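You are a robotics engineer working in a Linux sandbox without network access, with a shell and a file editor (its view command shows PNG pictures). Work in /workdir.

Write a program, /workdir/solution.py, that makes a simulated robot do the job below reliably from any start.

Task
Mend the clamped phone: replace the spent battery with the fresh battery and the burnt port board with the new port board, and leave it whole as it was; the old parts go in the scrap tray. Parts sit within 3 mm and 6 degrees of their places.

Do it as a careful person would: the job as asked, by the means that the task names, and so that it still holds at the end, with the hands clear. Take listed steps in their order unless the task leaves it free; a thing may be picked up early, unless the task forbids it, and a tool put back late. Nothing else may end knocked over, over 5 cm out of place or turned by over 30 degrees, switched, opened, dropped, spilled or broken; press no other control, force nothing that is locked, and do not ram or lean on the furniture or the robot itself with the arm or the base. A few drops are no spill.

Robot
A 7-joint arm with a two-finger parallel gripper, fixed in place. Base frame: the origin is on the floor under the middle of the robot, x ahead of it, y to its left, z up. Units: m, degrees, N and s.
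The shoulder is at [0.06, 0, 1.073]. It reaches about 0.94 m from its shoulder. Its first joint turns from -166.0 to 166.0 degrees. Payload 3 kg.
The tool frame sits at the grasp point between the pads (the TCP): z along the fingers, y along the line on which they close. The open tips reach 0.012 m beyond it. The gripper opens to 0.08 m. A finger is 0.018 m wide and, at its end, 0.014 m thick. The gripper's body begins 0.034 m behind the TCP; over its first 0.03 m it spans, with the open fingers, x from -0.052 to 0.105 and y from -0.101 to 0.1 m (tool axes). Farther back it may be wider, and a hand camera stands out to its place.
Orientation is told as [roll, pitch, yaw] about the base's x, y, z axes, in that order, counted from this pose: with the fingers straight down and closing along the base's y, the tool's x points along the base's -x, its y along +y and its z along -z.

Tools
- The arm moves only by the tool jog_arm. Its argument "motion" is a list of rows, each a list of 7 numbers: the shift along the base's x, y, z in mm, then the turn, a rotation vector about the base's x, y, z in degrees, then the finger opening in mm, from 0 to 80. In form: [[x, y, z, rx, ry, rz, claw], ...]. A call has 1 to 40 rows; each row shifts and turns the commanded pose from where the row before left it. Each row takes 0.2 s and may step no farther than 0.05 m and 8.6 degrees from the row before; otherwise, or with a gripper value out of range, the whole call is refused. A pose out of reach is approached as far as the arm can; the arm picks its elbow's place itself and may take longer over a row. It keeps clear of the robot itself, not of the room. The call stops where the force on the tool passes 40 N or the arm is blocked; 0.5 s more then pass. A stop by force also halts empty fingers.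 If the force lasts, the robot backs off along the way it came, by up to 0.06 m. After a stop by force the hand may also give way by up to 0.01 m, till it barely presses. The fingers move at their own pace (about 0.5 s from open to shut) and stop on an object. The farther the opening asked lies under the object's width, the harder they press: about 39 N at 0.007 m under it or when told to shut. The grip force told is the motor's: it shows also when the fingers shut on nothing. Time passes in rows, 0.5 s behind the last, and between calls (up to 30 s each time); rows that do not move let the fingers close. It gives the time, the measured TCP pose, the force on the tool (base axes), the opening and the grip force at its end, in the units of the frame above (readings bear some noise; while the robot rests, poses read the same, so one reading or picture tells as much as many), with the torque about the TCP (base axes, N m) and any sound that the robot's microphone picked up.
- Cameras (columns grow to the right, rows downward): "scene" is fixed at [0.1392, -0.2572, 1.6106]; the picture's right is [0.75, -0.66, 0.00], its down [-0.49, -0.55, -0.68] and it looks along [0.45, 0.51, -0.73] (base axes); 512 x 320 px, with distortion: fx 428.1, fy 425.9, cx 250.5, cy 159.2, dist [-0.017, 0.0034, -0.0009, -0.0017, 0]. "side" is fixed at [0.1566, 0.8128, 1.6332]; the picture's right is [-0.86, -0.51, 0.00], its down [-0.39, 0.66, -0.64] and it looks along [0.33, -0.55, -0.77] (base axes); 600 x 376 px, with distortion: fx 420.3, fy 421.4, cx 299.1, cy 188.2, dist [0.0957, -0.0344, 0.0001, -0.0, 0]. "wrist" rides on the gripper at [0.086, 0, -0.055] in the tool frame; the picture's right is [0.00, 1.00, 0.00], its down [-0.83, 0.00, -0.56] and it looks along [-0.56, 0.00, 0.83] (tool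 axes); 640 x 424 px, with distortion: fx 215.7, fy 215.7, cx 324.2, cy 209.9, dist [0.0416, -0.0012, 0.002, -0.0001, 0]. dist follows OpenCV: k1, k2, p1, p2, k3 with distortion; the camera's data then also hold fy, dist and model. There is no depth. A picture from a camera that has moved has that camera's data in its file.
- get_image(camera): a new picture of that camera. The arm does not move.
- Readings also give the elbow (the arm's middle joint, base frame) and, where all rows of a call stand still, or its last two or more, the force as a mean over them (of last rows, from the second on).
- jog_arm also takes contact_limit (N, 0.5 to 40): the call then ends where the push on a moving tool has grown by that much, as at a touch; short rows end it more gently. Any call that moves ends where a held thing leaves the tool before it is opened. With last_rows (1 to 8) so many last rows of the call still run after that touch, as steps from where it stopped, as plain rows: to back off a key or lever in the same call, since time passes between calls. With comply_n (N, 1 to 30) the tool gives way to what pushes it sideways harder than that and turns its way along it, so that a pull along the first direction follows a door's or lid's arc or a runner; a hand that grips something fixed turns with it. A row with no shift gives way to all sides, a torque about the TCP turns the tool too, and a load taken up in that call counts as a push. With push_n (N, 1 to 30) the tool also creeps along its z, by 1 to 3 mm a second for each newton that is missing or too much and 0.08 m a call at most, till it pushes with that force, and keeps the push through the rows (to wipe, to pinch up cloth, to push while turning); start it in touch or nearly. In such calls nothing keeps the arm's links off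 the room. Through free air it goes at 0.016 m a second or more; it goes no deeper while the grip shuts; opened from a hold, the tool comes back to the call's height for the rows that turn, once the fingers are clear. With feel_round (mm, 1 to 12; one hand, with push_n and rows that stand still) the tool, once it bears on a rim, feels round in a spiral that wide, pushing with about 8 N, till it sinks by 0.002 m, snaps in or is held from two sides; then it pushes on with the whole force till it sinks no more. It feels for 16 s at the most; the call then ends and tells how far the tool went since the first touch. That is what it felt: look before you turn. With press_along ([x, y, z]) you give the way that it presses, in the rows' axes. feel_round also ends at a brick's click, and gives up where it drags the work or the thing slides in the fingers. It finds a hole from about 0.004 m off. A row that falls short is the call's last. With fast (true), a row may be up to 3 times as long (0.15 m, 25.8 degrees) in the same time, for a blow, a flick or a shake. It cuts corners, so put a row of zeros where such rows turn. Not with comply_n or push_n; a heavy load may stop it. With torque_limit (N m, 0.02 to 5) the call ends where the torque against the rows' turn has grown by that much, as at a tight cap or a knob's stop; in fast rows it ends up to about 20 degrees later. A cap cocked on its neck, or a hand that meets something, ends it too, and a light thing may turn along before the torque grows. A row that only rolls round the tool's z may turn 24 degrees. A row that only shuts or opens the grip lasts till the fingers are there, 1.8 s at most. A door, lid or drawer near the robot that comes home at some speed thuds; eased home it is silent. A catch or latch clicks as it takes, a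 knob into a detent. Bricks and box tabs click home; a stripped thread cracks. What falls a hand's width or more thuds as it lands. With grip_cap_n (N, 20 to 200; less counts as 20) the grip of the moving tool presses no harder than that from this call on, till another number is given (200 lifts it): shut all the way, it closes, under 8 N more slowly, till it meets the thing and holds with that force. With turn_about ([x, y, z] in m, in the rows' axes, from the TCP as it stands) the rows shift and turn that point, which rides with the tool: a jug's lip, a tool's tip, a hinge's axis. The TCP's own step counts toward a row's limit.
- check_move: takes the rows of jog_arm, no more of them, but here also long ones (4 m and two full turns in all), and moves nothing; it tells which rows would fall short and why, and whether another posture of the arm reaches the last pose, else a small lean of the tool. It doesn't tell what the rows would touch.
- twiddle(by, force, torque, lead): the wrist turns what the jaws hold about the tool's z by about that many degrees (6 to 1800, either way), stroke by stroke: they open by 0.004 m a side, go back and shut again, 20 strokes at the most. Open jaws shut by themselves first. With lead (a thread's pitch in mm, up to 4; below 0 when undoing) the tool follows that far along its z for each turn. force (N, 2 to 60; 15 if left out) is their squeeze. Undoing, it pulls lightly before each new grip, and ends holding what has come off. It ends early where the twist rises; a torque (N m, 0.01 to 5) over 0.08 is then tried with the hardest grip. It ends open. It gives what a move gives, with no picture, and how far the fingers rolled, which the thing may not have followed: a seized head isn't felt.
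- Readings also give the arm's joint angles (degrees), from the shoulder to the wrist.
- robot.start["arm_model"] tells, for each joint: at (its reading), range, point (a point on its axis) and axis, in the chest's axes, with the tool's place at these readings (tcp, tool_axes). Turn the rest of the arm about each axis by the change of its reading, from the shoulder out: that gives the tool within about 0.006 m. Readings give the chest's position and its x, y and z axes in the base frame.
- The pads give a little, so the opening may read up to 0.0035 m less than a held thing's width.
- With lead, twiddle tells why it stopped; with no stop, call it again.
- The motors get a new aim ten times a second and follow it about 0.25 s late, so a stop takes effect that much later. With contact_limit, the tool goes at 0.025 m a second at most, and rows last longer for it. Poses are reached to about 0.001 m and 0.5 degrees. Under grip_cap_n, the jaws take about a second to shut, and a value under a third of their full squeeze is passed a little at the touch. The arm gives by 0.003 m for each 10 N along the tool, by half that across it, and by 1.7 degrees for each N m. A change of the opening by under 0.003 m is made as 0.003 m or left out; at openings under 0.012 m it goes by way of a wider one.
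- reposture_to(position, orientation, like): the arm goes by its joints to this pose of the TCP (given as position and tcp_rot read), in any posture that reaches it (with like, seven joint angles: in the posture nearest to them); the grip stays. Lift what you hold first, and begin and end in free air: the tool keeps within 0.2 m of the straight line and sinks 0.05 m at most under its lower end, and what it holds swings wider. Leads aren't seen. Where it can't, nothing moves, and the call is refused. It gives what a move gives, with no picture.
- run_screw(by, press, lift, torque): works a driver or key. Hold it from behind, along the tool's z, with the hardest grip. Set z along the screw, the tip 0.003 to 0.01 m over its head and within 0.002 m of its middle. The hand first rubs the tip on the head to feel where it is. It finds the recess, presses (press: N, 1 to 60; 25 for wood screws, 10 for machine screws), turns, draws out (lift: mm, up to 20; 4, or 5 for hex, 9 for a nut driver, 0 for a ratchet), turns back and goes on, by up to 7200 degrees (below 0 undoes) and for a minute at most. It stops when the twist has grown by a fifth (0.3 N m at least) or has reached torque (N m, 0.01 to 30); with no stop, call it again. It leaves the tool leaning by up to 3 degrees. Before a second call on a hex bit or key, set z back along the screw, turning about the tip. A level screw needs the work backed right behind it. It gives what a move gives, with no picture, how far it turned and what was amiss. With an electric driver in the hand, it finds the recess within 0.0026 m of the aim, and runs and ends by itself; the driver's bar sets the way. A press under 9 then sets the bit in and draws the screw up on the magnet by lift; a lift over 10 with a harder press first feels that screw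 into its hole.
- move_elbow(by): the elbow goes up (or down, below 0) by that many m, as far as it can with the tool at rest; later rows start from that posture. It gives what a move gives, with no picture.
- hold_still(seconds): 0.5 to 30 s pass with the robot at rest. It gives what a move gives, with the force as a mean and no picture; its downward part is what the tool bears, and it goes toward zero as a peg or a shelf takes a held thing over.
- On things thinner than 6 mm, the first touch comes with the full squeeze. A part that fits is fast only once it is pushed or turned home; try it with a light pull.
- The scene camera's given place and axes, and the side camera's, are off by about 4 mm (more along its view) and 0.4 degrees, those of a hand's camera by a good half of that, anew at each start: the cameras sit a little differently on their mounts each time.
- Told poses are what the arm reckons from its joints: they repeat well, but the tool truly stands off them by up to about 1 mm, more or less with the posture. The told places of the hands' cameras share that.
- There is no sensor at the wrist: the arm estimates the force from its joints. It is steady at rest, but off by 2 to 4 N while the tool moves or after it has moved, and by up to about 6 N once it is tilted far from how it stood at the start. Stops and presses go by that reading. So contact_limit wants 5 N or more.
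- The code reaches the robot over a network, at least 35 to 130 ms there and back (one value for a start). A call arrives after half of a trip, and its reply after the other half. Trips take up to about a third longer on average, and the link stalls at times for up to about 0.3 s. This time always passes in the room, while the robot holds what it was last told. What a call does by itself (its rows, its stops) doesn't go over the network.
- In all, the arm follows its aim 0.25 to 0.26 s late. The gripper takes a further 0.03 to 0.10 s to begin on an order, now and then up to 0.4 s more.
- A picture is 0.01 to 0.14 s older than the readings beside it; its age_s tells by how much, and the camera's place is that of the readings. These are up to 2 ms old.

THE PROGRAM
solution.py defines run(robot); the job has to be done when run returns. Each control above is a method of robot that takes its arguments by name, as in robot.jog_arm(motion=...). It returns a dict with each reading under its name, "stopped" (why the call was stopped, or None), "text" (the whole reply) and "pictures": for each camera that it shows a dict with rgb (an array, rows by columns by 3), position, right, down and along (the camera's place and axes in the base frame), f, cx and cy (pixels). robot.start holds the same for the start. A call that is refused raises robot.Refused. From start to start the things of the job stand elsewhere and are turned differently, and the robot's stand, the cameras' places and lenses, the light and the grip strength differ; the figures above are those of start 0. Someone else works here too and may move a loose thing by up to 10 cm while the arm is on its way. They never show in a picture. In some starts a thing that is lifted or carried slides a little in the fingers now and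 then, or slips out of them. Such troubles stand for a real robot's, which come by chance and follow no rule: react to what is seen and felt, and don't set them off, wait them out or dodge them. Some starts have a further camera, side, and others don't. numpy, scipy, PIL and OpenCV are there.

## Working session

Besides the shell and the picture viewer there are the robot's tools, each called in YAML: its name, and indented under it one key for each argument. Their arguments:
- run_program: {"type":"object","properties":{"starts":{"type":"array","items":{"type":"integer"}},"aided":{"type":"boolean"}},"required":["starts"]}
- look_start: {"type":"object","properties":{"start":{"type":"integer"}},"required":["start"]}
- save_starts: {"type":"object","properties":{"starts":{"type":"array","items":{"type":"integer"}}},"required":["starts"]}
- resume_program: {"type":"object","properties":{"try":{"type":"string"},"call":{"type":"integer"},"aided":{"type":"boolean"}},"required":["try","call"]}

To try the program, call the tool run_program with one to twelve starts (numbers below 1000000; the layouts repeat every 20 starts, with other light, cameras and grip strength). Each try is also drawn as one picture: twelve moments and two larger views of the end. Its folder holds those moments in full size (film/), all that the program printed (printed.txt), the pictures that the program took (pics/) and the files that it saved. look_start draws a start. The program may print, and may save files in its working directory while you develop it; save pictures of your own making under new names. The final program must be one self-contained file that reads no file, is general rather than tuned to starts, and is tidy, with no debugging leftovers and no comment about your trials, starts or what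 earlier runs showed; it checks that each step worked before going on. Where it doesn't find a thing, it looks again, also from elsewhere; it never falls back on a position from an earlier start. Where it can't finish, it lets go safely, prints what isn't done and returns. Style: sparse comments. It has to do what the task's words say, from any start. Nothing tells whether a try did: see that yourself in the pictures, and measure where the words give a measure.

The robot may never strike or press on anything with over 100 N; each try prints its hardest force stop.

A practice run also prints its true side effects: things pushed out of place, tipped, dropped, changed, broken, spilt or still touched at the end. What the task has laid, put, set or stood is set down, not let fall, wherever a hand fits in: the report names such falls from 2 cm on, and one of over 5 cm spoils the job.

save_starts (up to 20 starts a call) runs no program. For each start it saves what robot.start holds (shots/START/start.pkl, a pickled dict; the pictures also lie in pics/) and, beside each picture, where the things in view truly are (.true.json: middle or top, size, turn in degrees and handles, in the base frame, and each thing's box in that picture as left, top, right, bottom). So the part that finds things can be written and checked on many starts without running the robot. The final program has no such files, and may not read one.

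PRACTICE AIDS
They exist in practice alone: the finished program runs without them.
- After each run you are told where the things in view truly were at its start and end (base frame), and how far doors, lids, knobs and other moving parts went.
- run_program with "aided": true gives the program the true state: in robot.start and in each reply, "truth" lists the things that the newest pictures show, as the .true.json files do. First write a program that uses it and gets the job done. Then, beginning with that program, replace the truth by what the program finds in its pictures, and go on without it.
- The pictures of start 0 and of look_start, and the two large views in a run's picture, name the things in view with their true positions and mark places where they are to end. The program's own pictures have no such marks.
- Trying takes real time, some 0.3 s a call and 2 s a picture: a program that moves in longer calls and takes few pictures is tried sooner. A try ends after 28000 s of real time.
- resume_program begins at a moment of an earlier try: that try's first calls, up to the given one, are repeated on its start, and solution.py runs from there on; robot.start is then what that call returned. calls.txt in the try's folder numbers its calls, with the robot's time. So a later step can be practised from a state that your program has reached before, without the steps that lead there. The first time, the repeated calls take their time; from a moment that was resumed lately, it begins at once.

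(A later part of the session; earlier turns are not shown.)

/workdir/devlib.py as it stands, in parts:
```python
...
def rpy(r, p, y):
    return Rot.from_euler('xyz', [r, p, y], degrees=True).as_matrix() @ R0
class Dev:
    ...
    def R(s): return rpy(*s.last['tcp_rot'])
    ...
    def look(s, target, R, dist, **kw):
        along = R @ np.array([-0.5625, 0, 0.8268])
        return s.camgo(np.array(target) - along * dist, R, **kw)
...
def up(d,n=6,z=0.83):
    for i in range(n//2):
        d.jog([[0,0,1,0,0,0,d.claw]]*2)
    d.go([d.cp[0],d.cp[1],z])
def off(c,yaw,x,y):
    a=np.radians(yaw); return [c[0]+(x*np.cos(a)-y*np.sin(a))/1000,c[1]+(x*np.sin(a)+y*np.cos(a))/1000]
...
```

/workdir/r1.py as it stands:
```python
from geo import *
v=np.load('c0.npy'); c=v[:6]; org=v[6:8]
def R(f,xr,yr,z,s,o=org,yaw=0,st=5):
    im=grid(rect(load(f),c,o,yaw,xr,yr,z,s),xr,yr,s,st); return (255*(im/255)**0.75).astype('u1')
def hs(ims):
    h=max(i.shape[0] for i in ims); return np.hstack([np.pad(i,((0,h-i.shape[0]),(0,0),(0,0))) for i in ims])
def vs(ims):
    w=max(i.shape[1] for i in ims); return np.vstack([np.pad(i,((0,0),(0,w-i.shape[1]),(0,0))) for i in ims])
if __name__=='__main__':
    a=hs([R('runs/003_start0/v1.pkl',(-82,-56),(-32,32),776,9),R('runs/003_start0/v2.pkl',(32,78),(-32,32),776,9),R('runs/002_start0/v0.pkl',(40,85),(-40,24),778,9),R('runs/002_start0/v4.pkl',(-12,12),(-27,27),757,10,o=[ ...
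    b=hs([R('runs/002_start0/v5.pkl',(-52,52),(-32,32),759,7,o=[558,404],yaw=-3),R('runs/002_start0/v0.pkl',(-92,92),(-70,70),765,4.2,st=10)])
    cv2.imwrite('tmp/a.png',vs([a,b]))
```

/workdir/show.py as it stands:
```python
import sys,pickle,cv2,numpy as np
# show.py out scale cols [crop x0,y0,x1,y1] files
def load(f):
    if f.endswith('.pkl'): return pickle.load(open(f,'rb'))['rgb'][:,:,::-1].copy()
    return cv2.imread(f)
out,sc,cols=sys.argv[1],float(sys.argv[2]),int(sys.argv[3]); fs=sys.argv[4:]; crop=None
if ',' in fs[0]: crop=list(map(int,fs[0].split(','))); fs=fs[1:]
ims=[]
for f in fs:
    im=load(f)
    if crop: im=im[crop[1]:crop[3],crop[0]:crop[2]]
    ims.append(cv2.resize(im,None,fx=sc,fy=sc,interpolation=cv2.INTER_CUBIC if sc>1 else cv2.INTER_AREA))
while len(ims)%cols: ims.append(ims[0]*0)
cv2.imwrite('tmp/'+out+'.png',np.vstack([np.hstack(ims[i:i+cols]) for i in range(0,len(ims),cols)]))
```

View /workdir/tmp/m.png

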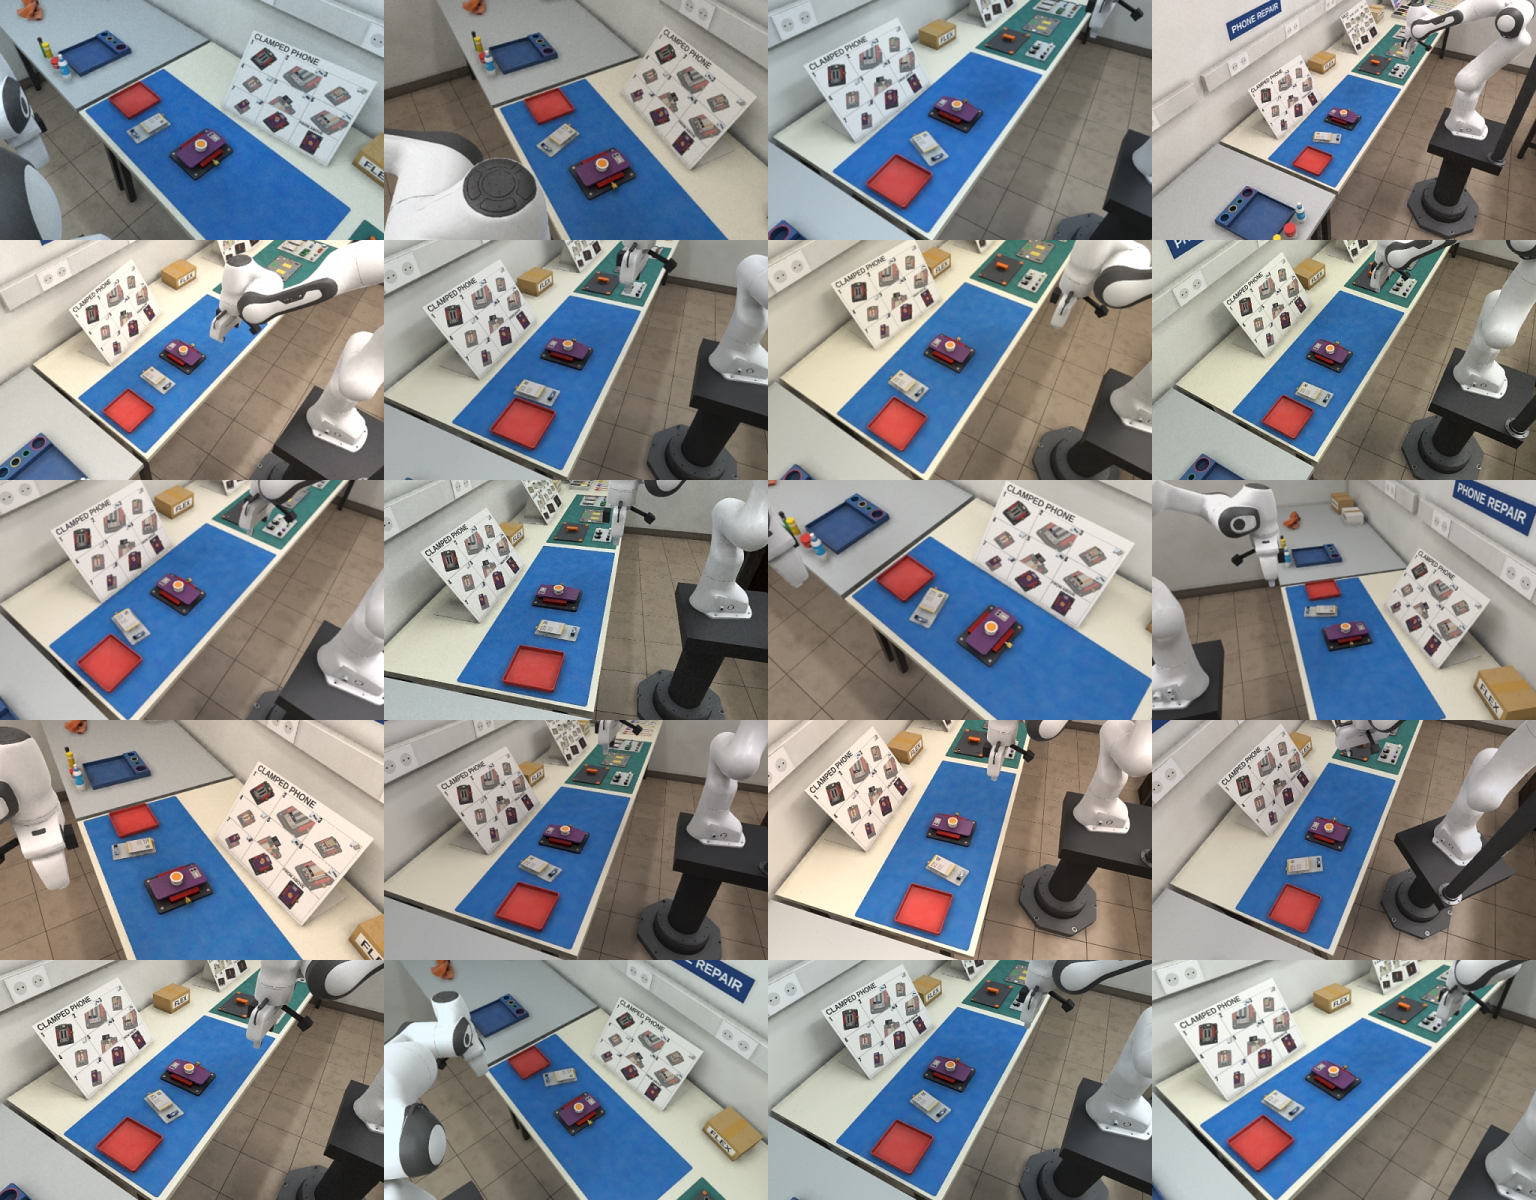

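View /workdir/tmp/w.png

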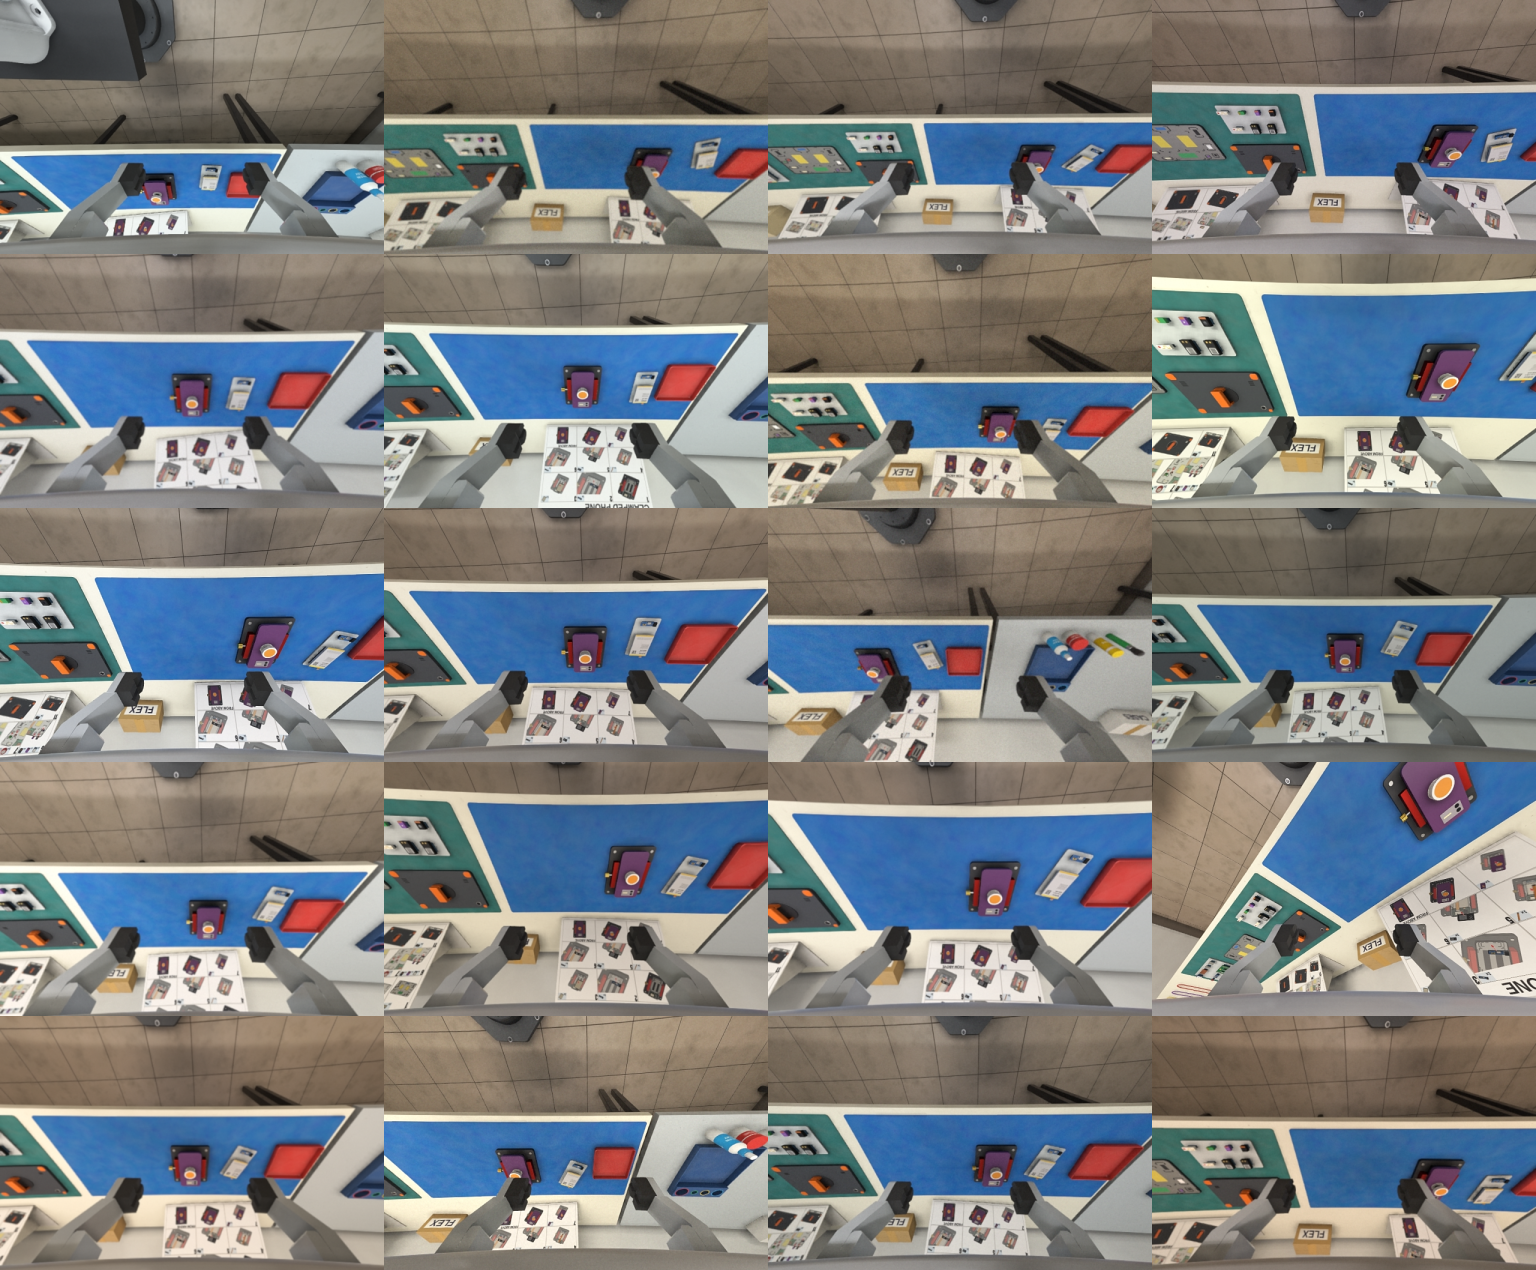

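```bash
cd /workdir; cat runs/015_start0/solution.py | sed -n '/^def run/,$p'; python show.py h 1.5 3 150,110,490,380 runs/015_start0/{shield2,loud2,c2,b2,f2,n2,shield1,f1,n1}.pkl
```

```text
def run(robot):
    d = Dev(robot); d.claw=0
    R=rpy(0,0,0); Q=rpy(0,0,90)
    mv(d,[0.637,-0.13],R,0.815); down(d,0.76,0.75); opn(d,20)
    mv(d,[0.584,0.2],R,0.815,62); down(d,0.786,0.778); d.jog([[0,0,0.7,0,0,0,62]]); shut(d,200); up(d,6,Z); truth(d,'spent')
    mv(d,[0.575,0.535],R); down(d,0.765,0.755); opn(d,62)
    mv(d,[0.526,0.222],R,0.8,19); mv(d,[0.526,0.222],Q,0.8);down(d,0.79,0.778); d.jog([[0,0,0.7,0,0,0,19]]); shut(d,200); d.pic('p0'); up(d,6,Z); d.pic('p1'); truth(d,'burnt')
    mv(d,[0.56,0.59],R); down(d,0.765,0.755); opn(d,19)
    p=off([0.474,0.408],-3,0,22); mv(d,p,rpy(0,0,87)); d.pic('n0')
    d.go([*p,0.768],step=0.005,contact_limit=5); fine(d,p); shut(d,200); up(d,2,Z); d.pic('n1'); truth(d,'new')
    mv(d,[0.526,0.222],Q); d.go([0.526,0.222,0.787],step=0.004); fine(d,[0.526,0.222]); truth(d,'new'); d.pic('n2')
    push(d,9); truth(d,'new'); d.pic('n3'); d.jog([[0,0,4,0,0,0,0]]); opn(d,19)
    p=off([0.558,0.404],-3,-5,0); mv(d,p,rpy(0,0,-3),claw=62); d.pic('b0')
    d.go([*p,0.768],step=0.005,contact_limit=5); fine(d,p); shut(d,200); up(d,2,Z); d.pic('b1'); truth(d,'fresh')
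    mv(d,[0.584,0.2],R); d.go([0.584,0.2,0.787],step=0.004); fine(d,[0.584,0.2]); truth(d,'fresh'); d.pic('b2')
    push(d,10); truth(d,'fresh'); d.pic('b3'); d.jog([[0,0,5,0,0,0,0]]); opn(d,62)
    p=[0.6365,-0.13]; mv(d,p,R,0.815,claw=20); d.pic('f0')
    d.go([*p,0.7565],step=0.01,contact_limit=5); fine(d,p); shut(d,20); up(d,2,0.805); d.pic('f1'); truth(d,'flex')
    mv(d,[0.637,0.188],R,0.805); d.go([0.637,0.188,0.789],step=0.004); fine(d,[0.637,0.188]); truth(d,'flex'); d.pic('f2')
    push(d,8); truth(d,'flex'); d.pic('f3'); d.jog([[0,0,3,0,0,0,0]]); opn(d,17)
    for name,x0,x1,zg in [('shield',0.651,0.65,0.7555),('loud',0.527,0.527,0.757)]:
        p=[x0,0.05]; mv(d,p,R,claw=62); d.pic(name+'0')
        d.go([*p,zg],step=0.01,contact_limit=5); fine(d,p); shut(d,200); up(d,2,Z); d.pic(name+'1'); truth(d,name)
        mv(d,[x1,0.2],R); d.go([x1,0.2,0.788],step=0.004); fine(d,[x1,0.2]); truth(d,name); d.pic(name+'2')
        push(d,9); truth(d,name); d.pic(name+'3'); d.jog([[0,0,4,0,0,0,0]]); opn(d,62)
    p=[0.595,-0.05]; mv(d,p,R,claw=60); d.pic('c0')
    d.go([*p,0.764],step=0.01,contact_limit=5); fine(d,p); shut(d,200); up(d,2,0.806); d.pic('c1'); truth(d,'purple')
    mv(d,[0.595,0.2],R,0.806); d.go([0.595,0.2,0.797],step=0.004); fine(d,[0.595,0.2]); truth(d,'purple'); d.pic('c2')
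    push(d,14); truth(d,'purple'); d.pic('c3'); d.jog([[0,0,8,0,0,0,0]]); opn(d,62); mv(d,[0.595,0.2],R,0.85)
```

View /workdir/tmp/h.png

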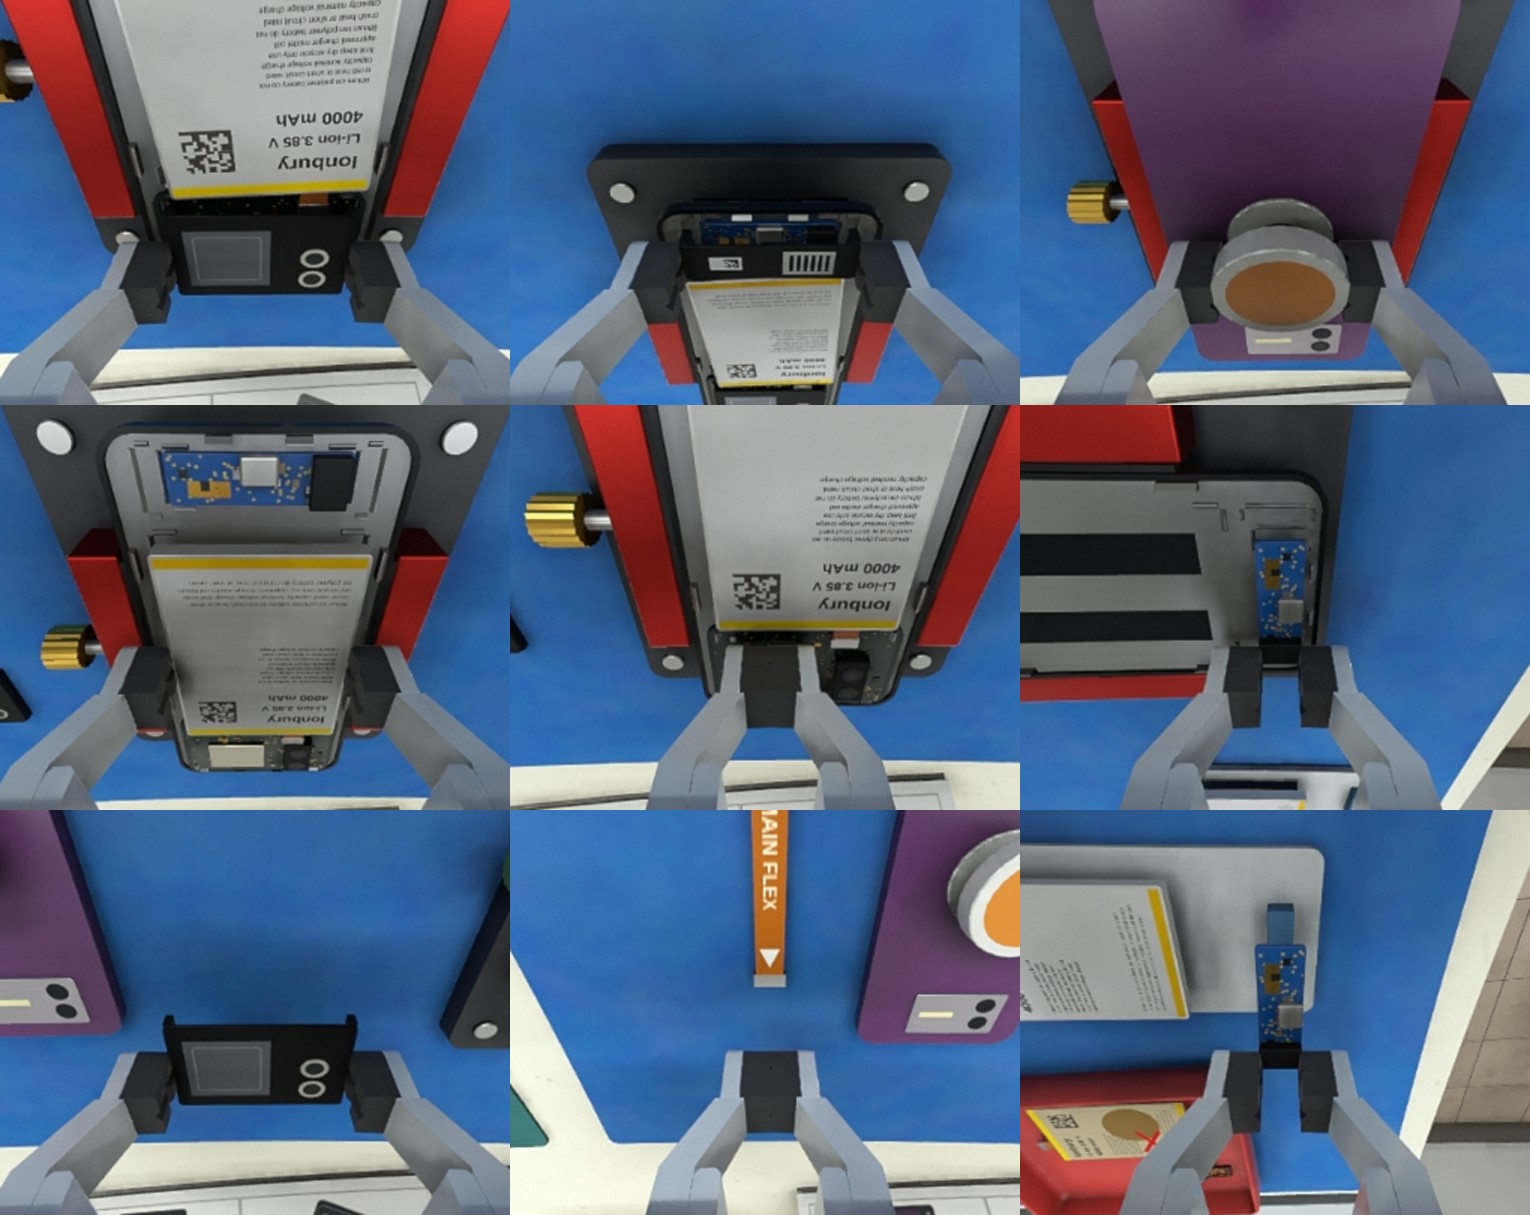

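```bash
cd /workdir; python - <<'E'
import pickle,numpy as np
from devlib import rpy
np.set_printoptions(suppress=True,linewidth=200)
for i in range(20):
    s=pickle.load(open(f'shots/{i}/start.pkl','rb'))
    p=s['pictures']['wrist']; R=rpy(*s['tcp_rot'])
    print(i,(R.T@(p['position']-s['position'])*1000).round(1),(R.T@p['along']).round(3),(R.T@p['right']).round(3),p['f'],p['fy'],p['cx'],p['cy'],p['dist'],p['rgb'].shape,p.get('model'))
print({k:v for k,v in p.items() if k!='rgb'})
print(s['arm_model'])
print(s['text'][:1500])
E
python show.py h 1.2 2 runs/015_start0/{b2,n1}.pkl runs/010_start0/f1.pkl runs/011_start0/u1.pkl
```

```text
0 [ 85.6  -0.  -53.9] [-0.562 -0.     0.827] [-0.001  1.     0.   ] 215.7 215.7 324.2 209.9 [ 0.0416 -0.0012  0.002  -0.0001  0.    ] (424, 640, 3) radial
1 [ 85.1   0.6 -53.5] [-0.563 -0.     0.826] [-0.001  1.    -0.   ] 215.7 215.7 324.2 209.9 [ 0.0416 -0.0012  0.002  -0.0001  0.    ] (424, 640, 3) radial
2 [ 84.9   0.4 -53.2] [-0.563 -0.     0.826] [-0.002  1.    -0.001] 215.7 215.7 324.2 209.9 [ 0.0416 -0.0012  0.002  -0.0001  0.    ] (424, 640, 3) radial
3 [ 85.   -0.1 -53.7] [-0.562  0.     0.827] [-0.001  1.    -0.001] 215.7 215.7 324.2 209.9 [ 0.0416 -0.0012  0.002  -0.0001  0.    ] (424, 640, 3) radial
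4 [ 86.1  -0.2 -53.8] [-0.562  0.     0.827] [ 0.  1. -0.] 215.7 215.7 324.2 209.9 [ 0.0416 -0.0012  0.002  -0.0001  0.    ] (424, 640, 3) radial
5 [ 85.2   0.1 -53.5] [-0.561  0.     0.828] [0.001 1.    0.   ] 215.7 215.7 324.2 209.9 [ 0.0416 -0.0012  0.002  -0.0001  0.    ] (424, 640, 3) radial
6 [ 85.5  -0.4 -53.5] [-0.563  0.002  0.826] [ 0.001  1.    -0.001] 215.7 215.7 324.2 209.9 [ 0.0416 -0.0012  0.002  -0.0001  0.    ] (424, 640, 3) radial
7 [ 85.7   0.6 -53.2] [-0.562  0.002  0.827] [ 0.002  1.    -0.   ] 215.7 215.7 324.2 209.9 [ 0.0416 -0.0012  0.002  -0.0001  0.    ] (424, 640, 3) radial
8 [ 85.5   0.5 -53.7] [-0.561  0.001  0.828] [ 0.001  1.    -0.001] 215.7 215.7 324.2 209.9 [ 0.0416 -0.0012  0.002  -0.0001  0.    ] (424, 640, 3) radial
9 [ 85.2  -0.5 -53.5] [-0.562  0.001  0.827] [-0.001  1.    -0.002] 215.7 215.7 324.2 209.9 [ 0.0416 -0.0012  0.002  -0.0001  0.    ] (424, 640, 3) radial
10 [ 86.   -0.3 -53.4] [-0.562  0.     0.827] [0.001 1.    0.001] 215.7 215.7 324.2 209.9 [ 0.0416 -0.0012  0.002  -0.0001  0.    ] (424, 640, 3) radial
11 [ 85.5  -0.4 -53.5] [-0.563 -0.001  0.827] [-0.     1.     0.001] 215.7 215.7 324.2 209.9 [ 0.0416 -0.0012  0.002  -0.0001  0.    ] (424, 640, 3) radial
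12 [ 85.7   0.3 -53.8] [-0.562 -0.001  0.827] [0.    1.    0.001] 215.7 215.7 324.2 209.9 [ 0.0416 -0.0012  0.002  -0.0001  0.    ] (424, 640, 3) radial
13 [ 85.2   0.1 -53.7] [-0.562  0.     0.827] [0.001 1.    0.   ] 215.7 215.7 324.2 209.9 [ 0.0416 -0.0012  0.002  -0.0001  0.    ] (424, 640, 3) radial
14 [ 86.    0.5 -53.2] [-0.564 -0.     0.826] [0. 1. 0.] 215.7 215.7 324.2 209.9 [ 0.0416 -0.0012  0.002  -0.0001  0.    ] (424, 640, 3) radial
15 [ 85.2  -0.5 -53.4] [-0.561 -0.001  0.828] [-0.001  1.     0.001] 215.7 215.7 324.2 209.9 [ 0.0416 -0.0012  0.002  -0.0001  0.    ] (424, 640, 3) radial
16 [ 85.2  -0.3 -53.6] [-0.562 -0.001  0.827] [-0.001  1.     0.   ] 215.7 215.7 324.2 209.9 [ 0.0416 -0.0012  0.002  -0.0001  0.    ] (424, 640, 3) radial
17 [ 85.7  -0.3 -53.6] [-0.563  0.001  0.826] [-0.001  1.    -0.001] 215.7 215.7 324.2 209.9 [ 0.0416 -0.0012  0.002  -0.0001  0.    ] (424, 640, 3) radial
18 [ 85.4   0.4 -53.7] [-0.561 -0.002  0.828] [-0.001  1.     0.002] 215.7 215.7 324.2 209.9 [ 0.0416 -0.0012  0.002  -0.0001  0.    ] (424, 640, 3) radial
19 [ 86.1  -0.3 -53.4] [-0.563  0.001  0.827] [-0.     1.    -0.001] 215.7 215.7 324.2 209.9 [ 0.0416 -0.0012  0.002  -0.0001  0.    ] (424, 640, 3) radial
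{'position': array([ 0.3373, -0.2374,  1.0459]), 'right': array([0.0001, 1.    , 0.001 ]), 'down': array([ 0.8277, -0.0007,  0.5612]), 'along': array([ 0.5612,  0.0008, -0.8277]), 'f': 215.7, 'cx': 324.2, 'cy': 209.9, 'fy': 215.7, 'dist': array([ 0.0416, -0.0012,  0.002 , -0.0001,  0.    ]), 'model': 'radial', 'age_s': 0.047}
{'at': [13.42, -19.01, -46.52, 145.47, -18.16, 49.37, -19.42], 'range': [[-164.0, 164.0], [-99.0, 99.0], [-164.0, 164.0], [6.0, 174.0], [-164.0, 164.0], [-33.0, 179.0], [-209.0, 119.0]], 'point': [[0.06, 0.0, 0.0], [0.06, 0.0, 0.0], [-0.0401, -0.0239, 0.2988], [0.026, -0.0696, 0.3173], [0.3402, -0.2077, 0.1264], [0.3402, -0.2077, 0.1264], [0.4231, -0.237, 0.0193]], 'axis': [[0.0, 0.0, 1.0], [-0.232, 0.9727, 0.0], [-0.3168, -0.0756, 0.9455], [0.5076, 0.8285, 0.2363], [0.7151, -0.2522, -0.6519], [0.3325, 0.9431, -0.0001], [-0.001, 0.0002, -1.0]], 'slides': [False, False, False, False, False, False, False], 'tcp': [0.423, -0.237, -0.0807], 'tool_axes': [[-1.0, 0.0, 0.001], [0.0, 1.0, 0.0002], [-0.001, 0.0002, -1.0]]}
time_s: 0.0
position: [0.4233, -0.2371, 0.9923]
tcp_rot: [0.0, 0.1, 0.0]
ft_force: [0.0, 0.0, 0.0]
torque: [0.0, 0.0, 0.0]
width: 0.0801
gripper_force: 0.0
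joint angles: [13.4, -19.0, -46.5, 145.5, -18.2, 49.4, -19.4]
elbow: [0.0261, -0.0701, 1.39]
chest position: [0.0001, -0.0001, 1.0729]
chest axes: [[1.0, 0.0, 0.0], [0.0, 1.0, 0.0], [0.0, 0.0, 1.0]]
```

View /workdir/tmp/h.png

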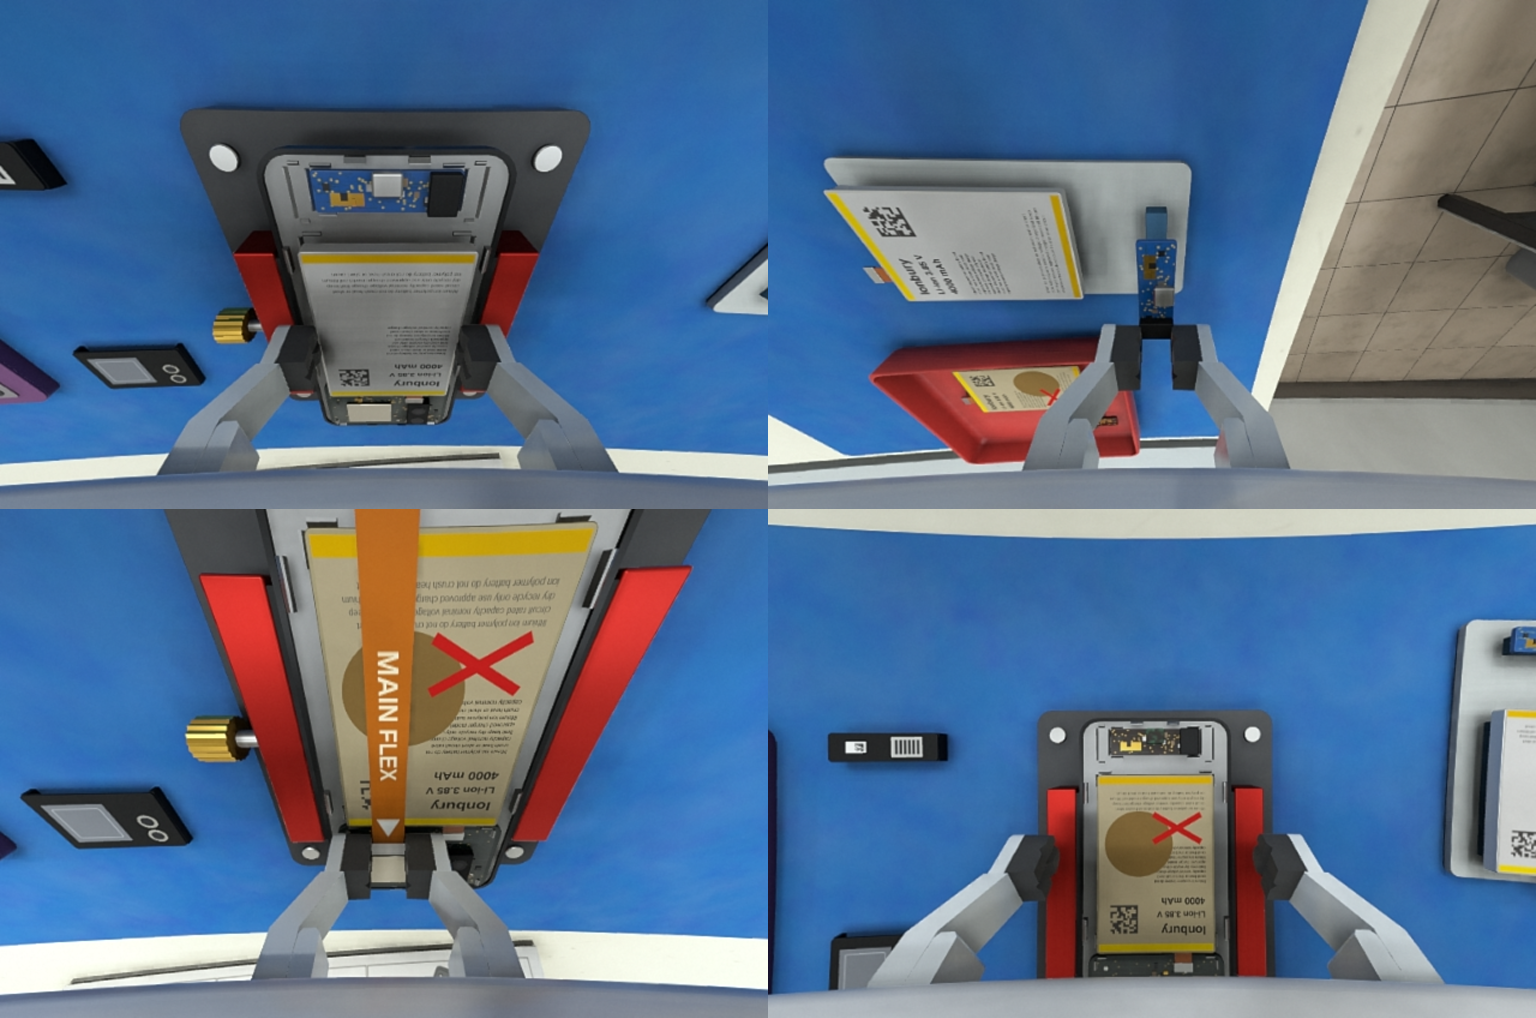

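```bash
cd /workdir; python - <<'E'
import pickle,numpy as np,glob
from devlib import rpy
np.set_printoptions(suppress=True,linewidth=200)
for f in sorted(glob.glob('runs/002_start0/v?.pkl')+glob.glob('runs/015_start0/[bnc]?.pkl')+glob.glob('runs/011_start0/[uv]?.pkl')):
    p=pickle.load(open(f,'rb')); R=rpy(*p['rot'])
    print(f,p['tcp'],p['rot'],(R.T@(p['position']-p['tcp'])*1000).round(1),(R.T@p['along']).round(3),(R.T@p['right']).round(3))
E
```

```text
Traceback (most recent call last):
  File "<stdin>", line 5, in <module>
TypeError: devlib.rpy() argument after * must be an iterable, not NoneType
```

```bash
cd /workdir; cat > body.py <<'E'
def run(robot):
    np.set_printoptions(suppress=True,linewidth=200)
    d = Dev(robot); c=np.array([0.595,0.2,0.77])
    def rep():
        for k in range(2):
            l=robot.get_image(camera='wrist'); p=l['pictures']['wrist']; R=d.R
            print(d.last['position'],d.last['tcp_rot'],(R.T@(p['position']-d.p)*1000).round(2),(R.T@p['along']).round(4),(R.T@p['right']).round(4),p['age_s'])
            d.last=robot.hold_still(seconds=0.5)
        return l
    l=rep(); print(l.keys(),l['text'])
    for R in [rpy(0,0,0),rpy(0,30,0),rpy(0,0,90),rpy(20,0,0),rpy(0,0,-60),rpy(0,0,0)]:
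        d.look(c,R,0.17); rep()
    print(d.last['text'])
    print(robot.check_move(motion=[[0,0,0,0,0,-170,80]])['text'])
    print(robot.check_move(motion=[[0,0,0,0,0,170,80]]))
E
cat devlib.py body.py > solution.py
```

```text
(no output)
```

run_program:
  starts: [0]

```text
start 0: the program ran to its end; ended at 35 s after 36 calls; force stops 0; side effects: none; picture: runs/017_start0/film.png
truly, at the start (base frame, m): new port board middle [0.474, 0.408, 0.757], turned -93.0 degrees; fresh battery middle [0.558, 0.404, 0.757], turned -93.0 degrees; purple back cover middle [0.595, 0.2, 0.784], turned -90.0 degrees; scrap top [0.575, 0.552, 0.746], turned 0.0 degrees
truly, at the end (base frame, m): new port board middle [0.474, 0.408, 0.757], turned -93.0 degrees; fresh battery middle [0.558, 0.404, 0.757], turned -93.0 degrees; purple back cover middle [0.595, 0.2, 0.784], turned -90.0 degrees; scrap top [0.575, 0.552, 0.746], turned 0.0 degrees; spares board middle [0.531, 0.405, 0.748], turned -93.0 degrees; phone leaflet middle [0.926, 0.113, 0.873], turned -82.0 degrees; scrap tray middle [0.575, 0.552, 0.752], turned 0.0 degrees
[0.1645, 0.3442, 0.9971] [-0.1, 0.0, 0.1] [ 85.6   -0.04 -53.9 ] [-0.5624 -0.0005  0.8269] [-0.0006  1.      0.0002] 0.024
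[0.1645, 0.3442, 0.9971] [-0.1, 0.0, 0.1] [ 85.6   -0.04 -53.9 ] [-0.5625 -0.0004  0.8268] [-0.0006  1.      0.0001] 0.031
dict_keys(['stopped', 'text', 'taken', 'pictures']) taken
[0.5853, 0.2003, 0.856] [0.0, 0.2, 0.1] [ 85.59  -0.65 -53.9 ] [-0.5632 -0.0016  0.8262] [-0.0008  1.      0.0013] 0.039
[0.5849, 0.2004, 0.8563] [-0.1, 0.1, 0.1] [ 85.59  -0.44 -53.85] [-0.5632 -0.      0.8263] [-0.0006  1.     -0.0004] 0.046
[0.6288, 0.2004, 0.8498] [0.0, 30.0, -0.3] [ 85.03  -0.75 -53.68] [-0.5624 -0.      0.8269] [-0.0001  1.     -0.0001] 0.04
[0.6288, 0.2002, 0.8496] [0.0, 29.9, -0.3] [ 85.12  -0.45 -53.95] [-0.5621  0.0004  0.8271] [-0.0002  1.     -0.0007] 0.047
[0.5942, 0.1906, 0.8569] [0.1, -0.1, 90.3] [ 86.11   0.05 -53.85] [-0.562  -0.0009  0.8272] [-0.0007  1.      0.0005] 0.022
[0.5944, 0.1903, 0.8569] [0.2, -0.1, 90.1] [ 86.01   0.04 -53.65] [-0.5616 -0.0007  0.8275] [0.0007 1.     0.0013] 0.039
[0.5847, 0.1712, 0.8517] [20.0, 0.2, -0.3] [ 85.58  -0.79 -53.82] [-0.5629  0.0005  0.8265] [0.0025 1.     0.0011] 0.034
[0.5847, 0.171, 0.8516] [19.9, 0.1, -0.1] [ 85.56  -0.55 -53.85] [-0.5623  0.0004  0.8269] [ 0.0009  1.     -0.    ] 0.031
[0.5891, 0.2096, 0.8572] [-0.1, -0.2, -60.5] [ 85.06  -0.69 -53.6 ] [-0.5632  0.0022  0.8263] [ 0.002   1.     -0.0012] 0.026
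[0.5891, 0.2092, 0.8571] [0.0, -0.2, -60.3] [ 85.28  -0.29 -53.8 ] [-0.5626  0.0006  0.8267] [ 0.0004  1.0001 -0.0005] 0.023
[0.5846, 0.2007, 0.8572] [0.0, 0.0, 0.0] [ 85.8  -0.3 -53.6] [-0.5629 -0.0017  0.8265] [-0.0015  1.      0.001 ] 0.05
[0.5844, 0.2008, 0.857] [-0.1, 0.0, -0.2] [ 85.7   -0.49 -53.6 ] [-0.5625  0.0004  0.8267] [-0.0001  1.     -0.0005] 0.048
time_s: 34.4
position: [0.5845, 0.2008, 0.857]
tcp_rot: [-0.1, 0.0, -0.2]
ft_force: [-0.9, 1.1, -0.3]
mean force: [-1.0, 1.0, -0.23]
torque: [-0.22, -0.1, -0.01]
width: 0.0799
gripper_force: 0.1
joint angles: [40.7, 22.7, -19.4, 124.6, 13.0, 34.6, 12.3]
elbow: [0.2251, 0.1059, 1.335]
chest position: [-0.0002, 0.0002, 1.073]
chest axes: [[1.0, 0.0, 0.0], [0.0, 1.0, 0.0], [0.0, 0.0, 1.0]]
would fall short: row 1 (row 1: joint 7 at its end (1 is at the shoulder); short by 0.0 m and 27.0 degrees; another posture of the arm reaches the last pose)
{'stopped': None, 'text': 'every row is in reach', 'every row is in reach': '', 'pictures': {}}
```

```bash
cd /workdir; mkdir -p src; cat > src/1_vision.py <<'E'
"""Mend the clamped phone: a fresh battery and a new port board go in, the old ones to the tray.

Lengths are in mm, angles in degrees, poses are 4x4 matrices in the base frame. A thing's own
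frame has its origin under its middle, x towards the phone's camera end and z up.
"""
from dataclasses import dataclass, replace

import cv2
import numpy as np
from scipy.spatial.transform import Rotation


def pose_of(x=0.0, y=0.0, z=0.0, rx=0.0, ry=0.0, rz=0.0):
    pose = np.eye(4)
    pose[:3, :3] = Rotation.from_euler("xyz", [rx, ry, rz], degrees=True).as_matrix()
    pose[:3, 3] = x, y, z
    return pose


def inverse(pose):
    return np.linalg.inv(pose)


def apply(pose, points):
    return np.asarray(points, float) @ pose[:3, :3].T + pose[:3, 3]


def shifted(pose, shift):
    pose = pose.copy()
    pose[:3, 3] += shift
    return pose


def at_height(pose, z):
    return shifted(pose, [0, 0, z - pose[2, 3]])


def heading(pose):
    return np.degrees(np.arctan2(-pose[0, 1], pose[1, 1]))


def levelled(pose):
    return pose_of(*pose[:3, 3], rz=heading(pose))


def tilt(pose):
    return np.degrees(np.arccos(min(1.0, abs(pose[2, 2]))))


def difference(start, goal):
    """Shift and rotation vector, in base axes, that take one pose to another."""
    turn = Rotation.from_matrix(goal[:3, :3] @ start[:3, :3].T).as_rotvec(degrees=True)
    return np.r_[goal[:3, 3] - start[:3, 3], turn]


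def moved(pose, step):
    pose = shifted(pose, step[:3])
    pose[:3, :3] = Rotation.from_rotvec(step[3:6], degrees=True).as_matrix() @ pose[:3, :3]
    return pose


# ---------------------------------------------------------------- seeing

CHANNELS = {
    "light": lambda r, g, b: np.minimum(np.minimum(r, g), b),
    "dim": lambda r, g, b: -np.minimum(np.minimum(r, g), b),
    "black": lambda r, g, b: -np.maximum(np.maximum(r, g), b),
    "red": lambda r, g, b: r - np.maximum(g, b),
    "yellow": lambda r, g, b: np.minimum(r, g) - b,
    "purple": lambda r, g, b: 2 * (np.minimum(r, b) - g),
    "blueness": lambda r, g, b: (b - r) / (b + r + 10),
}
EDGE = np.dtype([("at", float, 3), ("out", float, 3), ("wall", float), ("channel", "U8")])


def edges(channel, points, outward, z, wall):
    rows = np.zeros(len(points), EDGE)
    rows["at"][:, :2], rows["at"][:, 2] = points, z
    rows["out"][:, :2], rows["wall"], rows["channel"] = outward, wall, channel
    return rows


def box(channel, x0, x1, y0, y1, z, wall=0.0, sides="xXyY", corner=1.0):
    """Edge points of a level rectangle that stands out in a channel; wall is its side's height."""
    rows = []
    for side in sides:
        lo, hi = (y0, y1) if side in "xX" else (x0, x1)
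        run = np.linspace(lo + corner, hi - corner, int(np.clip((hi - lo) / 1.8, 2, 14)))
        fixed = np.full(len(run), {"x": x0, "X": x1, "y": y0, "Y": y1}[side])
        sign = 1 if side.isupper() else -1
        if side in "xX":
            rows.append(edges(channel, np.c_[fixed, run], (sign, 0), z, wall))
        else:
            rows.append(edges(channel, np.c_[run, fixed], (0, sign), z, wall))
    return np.concatenate(rows)


def disc(channel, x, y, radius, z, wall=0.0):
    angles = np.linspace(0, 2 * np.pi, 16 if radius < 8 else 28, endpoint=False)
    outward = np.c_[np.cos(angles), np.sin(angles)]
    return edges(channel, outward * radius + (x, y), outward, z, wall)


class View:
    """A picture with its camera; for the wrist camera also where the fingers were."""

    def __init__(self, picture, mount=None, tool=None, opening=0.0):
        self.rgb = cv2.GaussianBlur(np.asarray(picture["rgb"], np.float32), (0, 0), 0.6)
        self.focal = np.array([picture["f"], picture.get("fy", picture["f"])])
        self.centre = np.array([picture["cx"], picture["cy"]])
        self.dist = np.array(picture.get("dist", np.zeros(5)), float)
        axes = np.array([picture["right"], picture["down"], picture["along"]], float).T
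        self.told = pose_of(*np.array(picture["position"]) * 1000)
        self.told[:3, :3] = Rotation.from_matrix(axes).as_matrix()
        self.pose = self.told if mount is None else self.told @ mount
        self.tool, self.opening, self.cache = tool, opening, {}

    def channel(self, name):
        if name not in self.cache:
            self.cache[name] = CHANNELS[name](*cv2.split(self.rgb))
        return self.cache[name]

    def project(self, points):
        local = apply(inverse(self.pose), points)
        x, y = np.moveaxis(local[..., :2] / np.maximum(local[..., 2:], 1.0), -1, 0).clip(-3, 3)
        k1, k2, p1, p2, k3 = self.dist
        r = x * x + y * y
        gain = 1 + r * (k1 + r * (k2 + r * k3))
        bent = np.stack([x * gain + 2 * p1 * x * y + p2 * (r + 2 * x * x),
                         y * gain + 2 * p2 * x * y + p1 * (r + 2 * y * y)], -1)
        return bent * self.focal + self.centre

    def sees(self, points):
        pixels = self.project(points)
        size = np.array(self.rgb.shape[1::-1])
        seen = np.all((pixels > 3) & (pixels < size - 4), -1)
        seen &= apply(inverse(self.pose), points)[..., 2] > 20
        if self.tool is None:
            return seen
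        eye = apply(inverse(self.tool), self.pose[:3, 3])
        rays = apply(inverse(self.tool), points) - eye
        for face in (10.0, 0.0, -9.0):
            share = (face - eye[0]) / np.minimum(rays[..., 0], -1e-6)
            side = np.abs(eye[1] + share * rays[..., 1]) - self.opening / 2
            z = eye[2] + share * rays[..., 2]
            finger = (z < 13.5) & (side > -1.5) & (side < 17 + 1.2 * np.maximum(0, 6 - z))
            seen &= ~((share < 1) & (finger | (z < -27)))
        return seen

    def sample(self, name, pixels):
        pixels = pixels.astype(np.float32)
        return cv2.remap(self.channel(name), pixels[..., 0], pixels[..., 1], cv2.INTER_LINEAR,
                         borderMode=cv2.BORDER_REPLICATE)

    def match(self, model, pose, reach):
        """Find the model's edges within reach pixels of where the pose puts them."""
        at, out = apply(pose, model["at"]), model["out"] @ pose[:3, :3].T
        sight = self.pose[:3, 3] - at
        wall_shown = model["wall"] * np.sum(sight * out, 1) / np.abs(sight @ pose[:3, 2])
        usable = self.sees(at) & (wall_shown < 0.3)
        model, at, out = model[usable], at[usable], out[usable]
        pixels = self.project(at)
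        along = self.project(at + 0.2 * np.cross(pose[:3, 2], out)) - pixels
        along /= np.linalg.norm(along, axis=1, keepdims=True) + 1e-9
        normal = along[:, ::-1] * (1, -1)
        normal *= np.sign(np.sum(normal * (self.project(at + 0.2 * out) - pixels), 1))[:, None]
        steps = np.arange(-reach - 1.0, reach + 1.1, 0.5)
        profile = np.zeros((len(at), len(steps)))
        for name in np.unique(model["channel"]):
            k = model["channel"] == name
            line = pixels[k, None] + steps[:, None] * normal[k, None]
            profile[k] = sum(self.sample(name, line + s * along[k, None]) for s in (-1, 0, 1)) / 3
        fall = profile[:, :-2] - profile[:, 2:]
        before, middle, after, steps = fall[:, :-2], fall[:, 1:-1], fall[:, 2:], steps[2:-2]
        peaks = np.where((middle >= before) & (middle >= after), middle, 0).clip(0)
        best = np.arange(len(at)), np.argmax(np.sqrt(peaks) * np.exp(-(steps / reach) ** 2 / 2), 1)
        bend = np.minimum(before[best] + after[best] - 2 * middle[best], -1e-6)
        offset = steps[best[1]] + 0.25 * np.clip((before[best] - after[best]) / bend, -1, 1)
        weight = np.clip((peaks[best] - 3) / 9, 0, 1)
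        return model["at"], pixels + offset[:, None] * normal, normal, weight


def fit(model, views, pose, spread, reaches=(5, 3, 2, 2), mount=None):
    """Fit a pose to the views' edges; spread is how far each of its six values may be off.

    With a mount given, the camera's place on the hand is fitted too. Returns the pose, the share
    of the edges that agree with it, and the mount.
    """
    spread = np.r_[spread, [] if mount is None else [3, 3, 4, 0.5, 0.5, 0.5]]
    values = np.zeros(len(spread))

    def unpack(values):
        if mount is not None:
            for view in views:
                view.pose = view.told @ mount @ pose_of(*values[6:])
        return pose @ pose_of(*values[:6])

    def misses(values):
        trial = unpack(values)
        return np.concatenate([np.sum((view.project(apply(trial, at)) - pixels) * normal, 1)
                               for view, (at, pixels, normal, _) in zip(views, found)])

    for reach in reaches:
        found = [view.match(model, unpack(values), reach) for view in views]
        strength = np.concatenate([f[3] for f in found])
        miss = misses(values)
        slopes = np.array([misses(values + step) - miss
                           for step in np.eye(len(values)) * 0.01]).T / 0.01
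        for width in (reach / 2, reach / 3, reach / 4):
            weight = strength / (1 + (miss / width) ** 2) ** 2 / 0.5 ** 2
            step = np.linalg.solve(slopes.T * weight @ slopes + np.diag(spread ** -2.0),
                                   -slopes.T @ (weight * miss) - values / spread ** 2)
            values, miss = values + step, miss + slopes @ step
    agreeing = np.sum(strength * (np.abs(miss) < 0.9)) / max(len(miss), 0.35 * len(model) * len(views))
    return unpack(values), agreeing, None if mount is None else mount @ pose_of(*values[6:])


def search(model, view, guess, radius, turn, cell, count=3):
    """Best (score, pose) pairs for the model in the plane of the guess, within radius and turn."""
    size = np.linalg.norm(model["at"][:, :2], axis=1).max()
    near, margin = int(radius / cell) + 1, int(size / cell) + 2
    axis = np.arange(-near - margin, near + margin + 1) * cell
    x, y = np.meshgrid(axis, axis)
    bearings = np.arange(16) * np.pi / 8
    keys = [(name, round(z)) for name, z in zip(model["channel"], model["at"][:, 2])]
    responses = {}
    for name, z in set(keys):
        points = apply(guess, np.stack([x, y, np.full(x.shape, z)], -1))
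        flat = cv2.GaussianBlur(view.sample(name, view.project(points)), (0, 0), 0.6)
        gy, gx = np.gradient(flat)
        scale = 1 / (np.hypot(gx, gy) + 6)
        hidden = ~view.sees(points)
        responses[name, z] = []
        for bearing in bearings:
            response = (-(gx * np.cos(bearing) + gy * np.sin(bearing)) * scale).clip(0) ** 2
            response = cv2.dilate(response.astype(np.float32), np.ones((3, 3))) * 0.7 + response * 0.3
            response[hidden] = 0.2
            responses[name, z].append((response * 60).astype(np.int16))
    width, best = 2 * near + 1, []
    for angle in np.linspace(-turn, turn, 2 * int(np.radians(turn) * size / cell / 1.5 + 1) + 1):
        turned = pose_of(rz=angle)
        starts = np.rint(apply(turned, model["at"])[:, :2] / cell).astype(int) + margin
        out = apply(turned, model["out"])
        bins = np.rint(np.arctan2(out[:, 1], out[:, 0]) * 8 / np.pi).astype(int) % 16
        total = np.zeros((width, width), np.int16)
        for key, k, (i, j) in zip(keys, bins, starts):
            total += responses[key][k][j:j + width, i:i + width]
        for _ in range(2):
            j, i = np.unravel_index(np.argmax(total), total.shape)
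            best.append((total[j, i] / 60 / len(model), (i - near) * cell, (j - near) * cell, angle))
            total[max(j - 6, 0):j + 7, max(i - 6, 0):i + 7] = 0
    kept = []
    for score, dx, dy, angle in sorted(best, reverse=True):
        if len(kept) < count and all(np.hypot(dx - k[1], dy - k[2]) > 5 * cell
                                     or 15 < abs(angle - k[3]) < 345 for k in kept):
            kept.append((score, dx, dy, angle))
    return [(score, guess @ pose_of(dx, dy, rz=angle)) for score, dx, dy, angle in kept]
E
cat > z1.py <<'E'
from r1 import *
a=hs([R('runs/011_start0/u1.pkl',(-80,-58),(-26,26),770,11),R('runs/015_start0/b2.pkl',(-80,-58),(-26,26),770,11),R('runs/003_start0/v1.pkl',(-80,-56),(-26,26),776,11),R('runs/003_start0/v2.pkl',(34,76),(-26,26),776,11),R('runs/002_start0/v2.pkl',(44,76),(-22,30),778,11)])
b=hs([R('runs/004_start0/v0.pkl',(-78,52),(-32,32),774.5,6.5,st=10),R('runs/002_start0/v0.pkl',(-92,92),(-58,58),765,3.6,st=10)])
cv2.imwrite('tmp/a.png',vs([a,b]))
E
python z1.py
```

```text
(no output)
```

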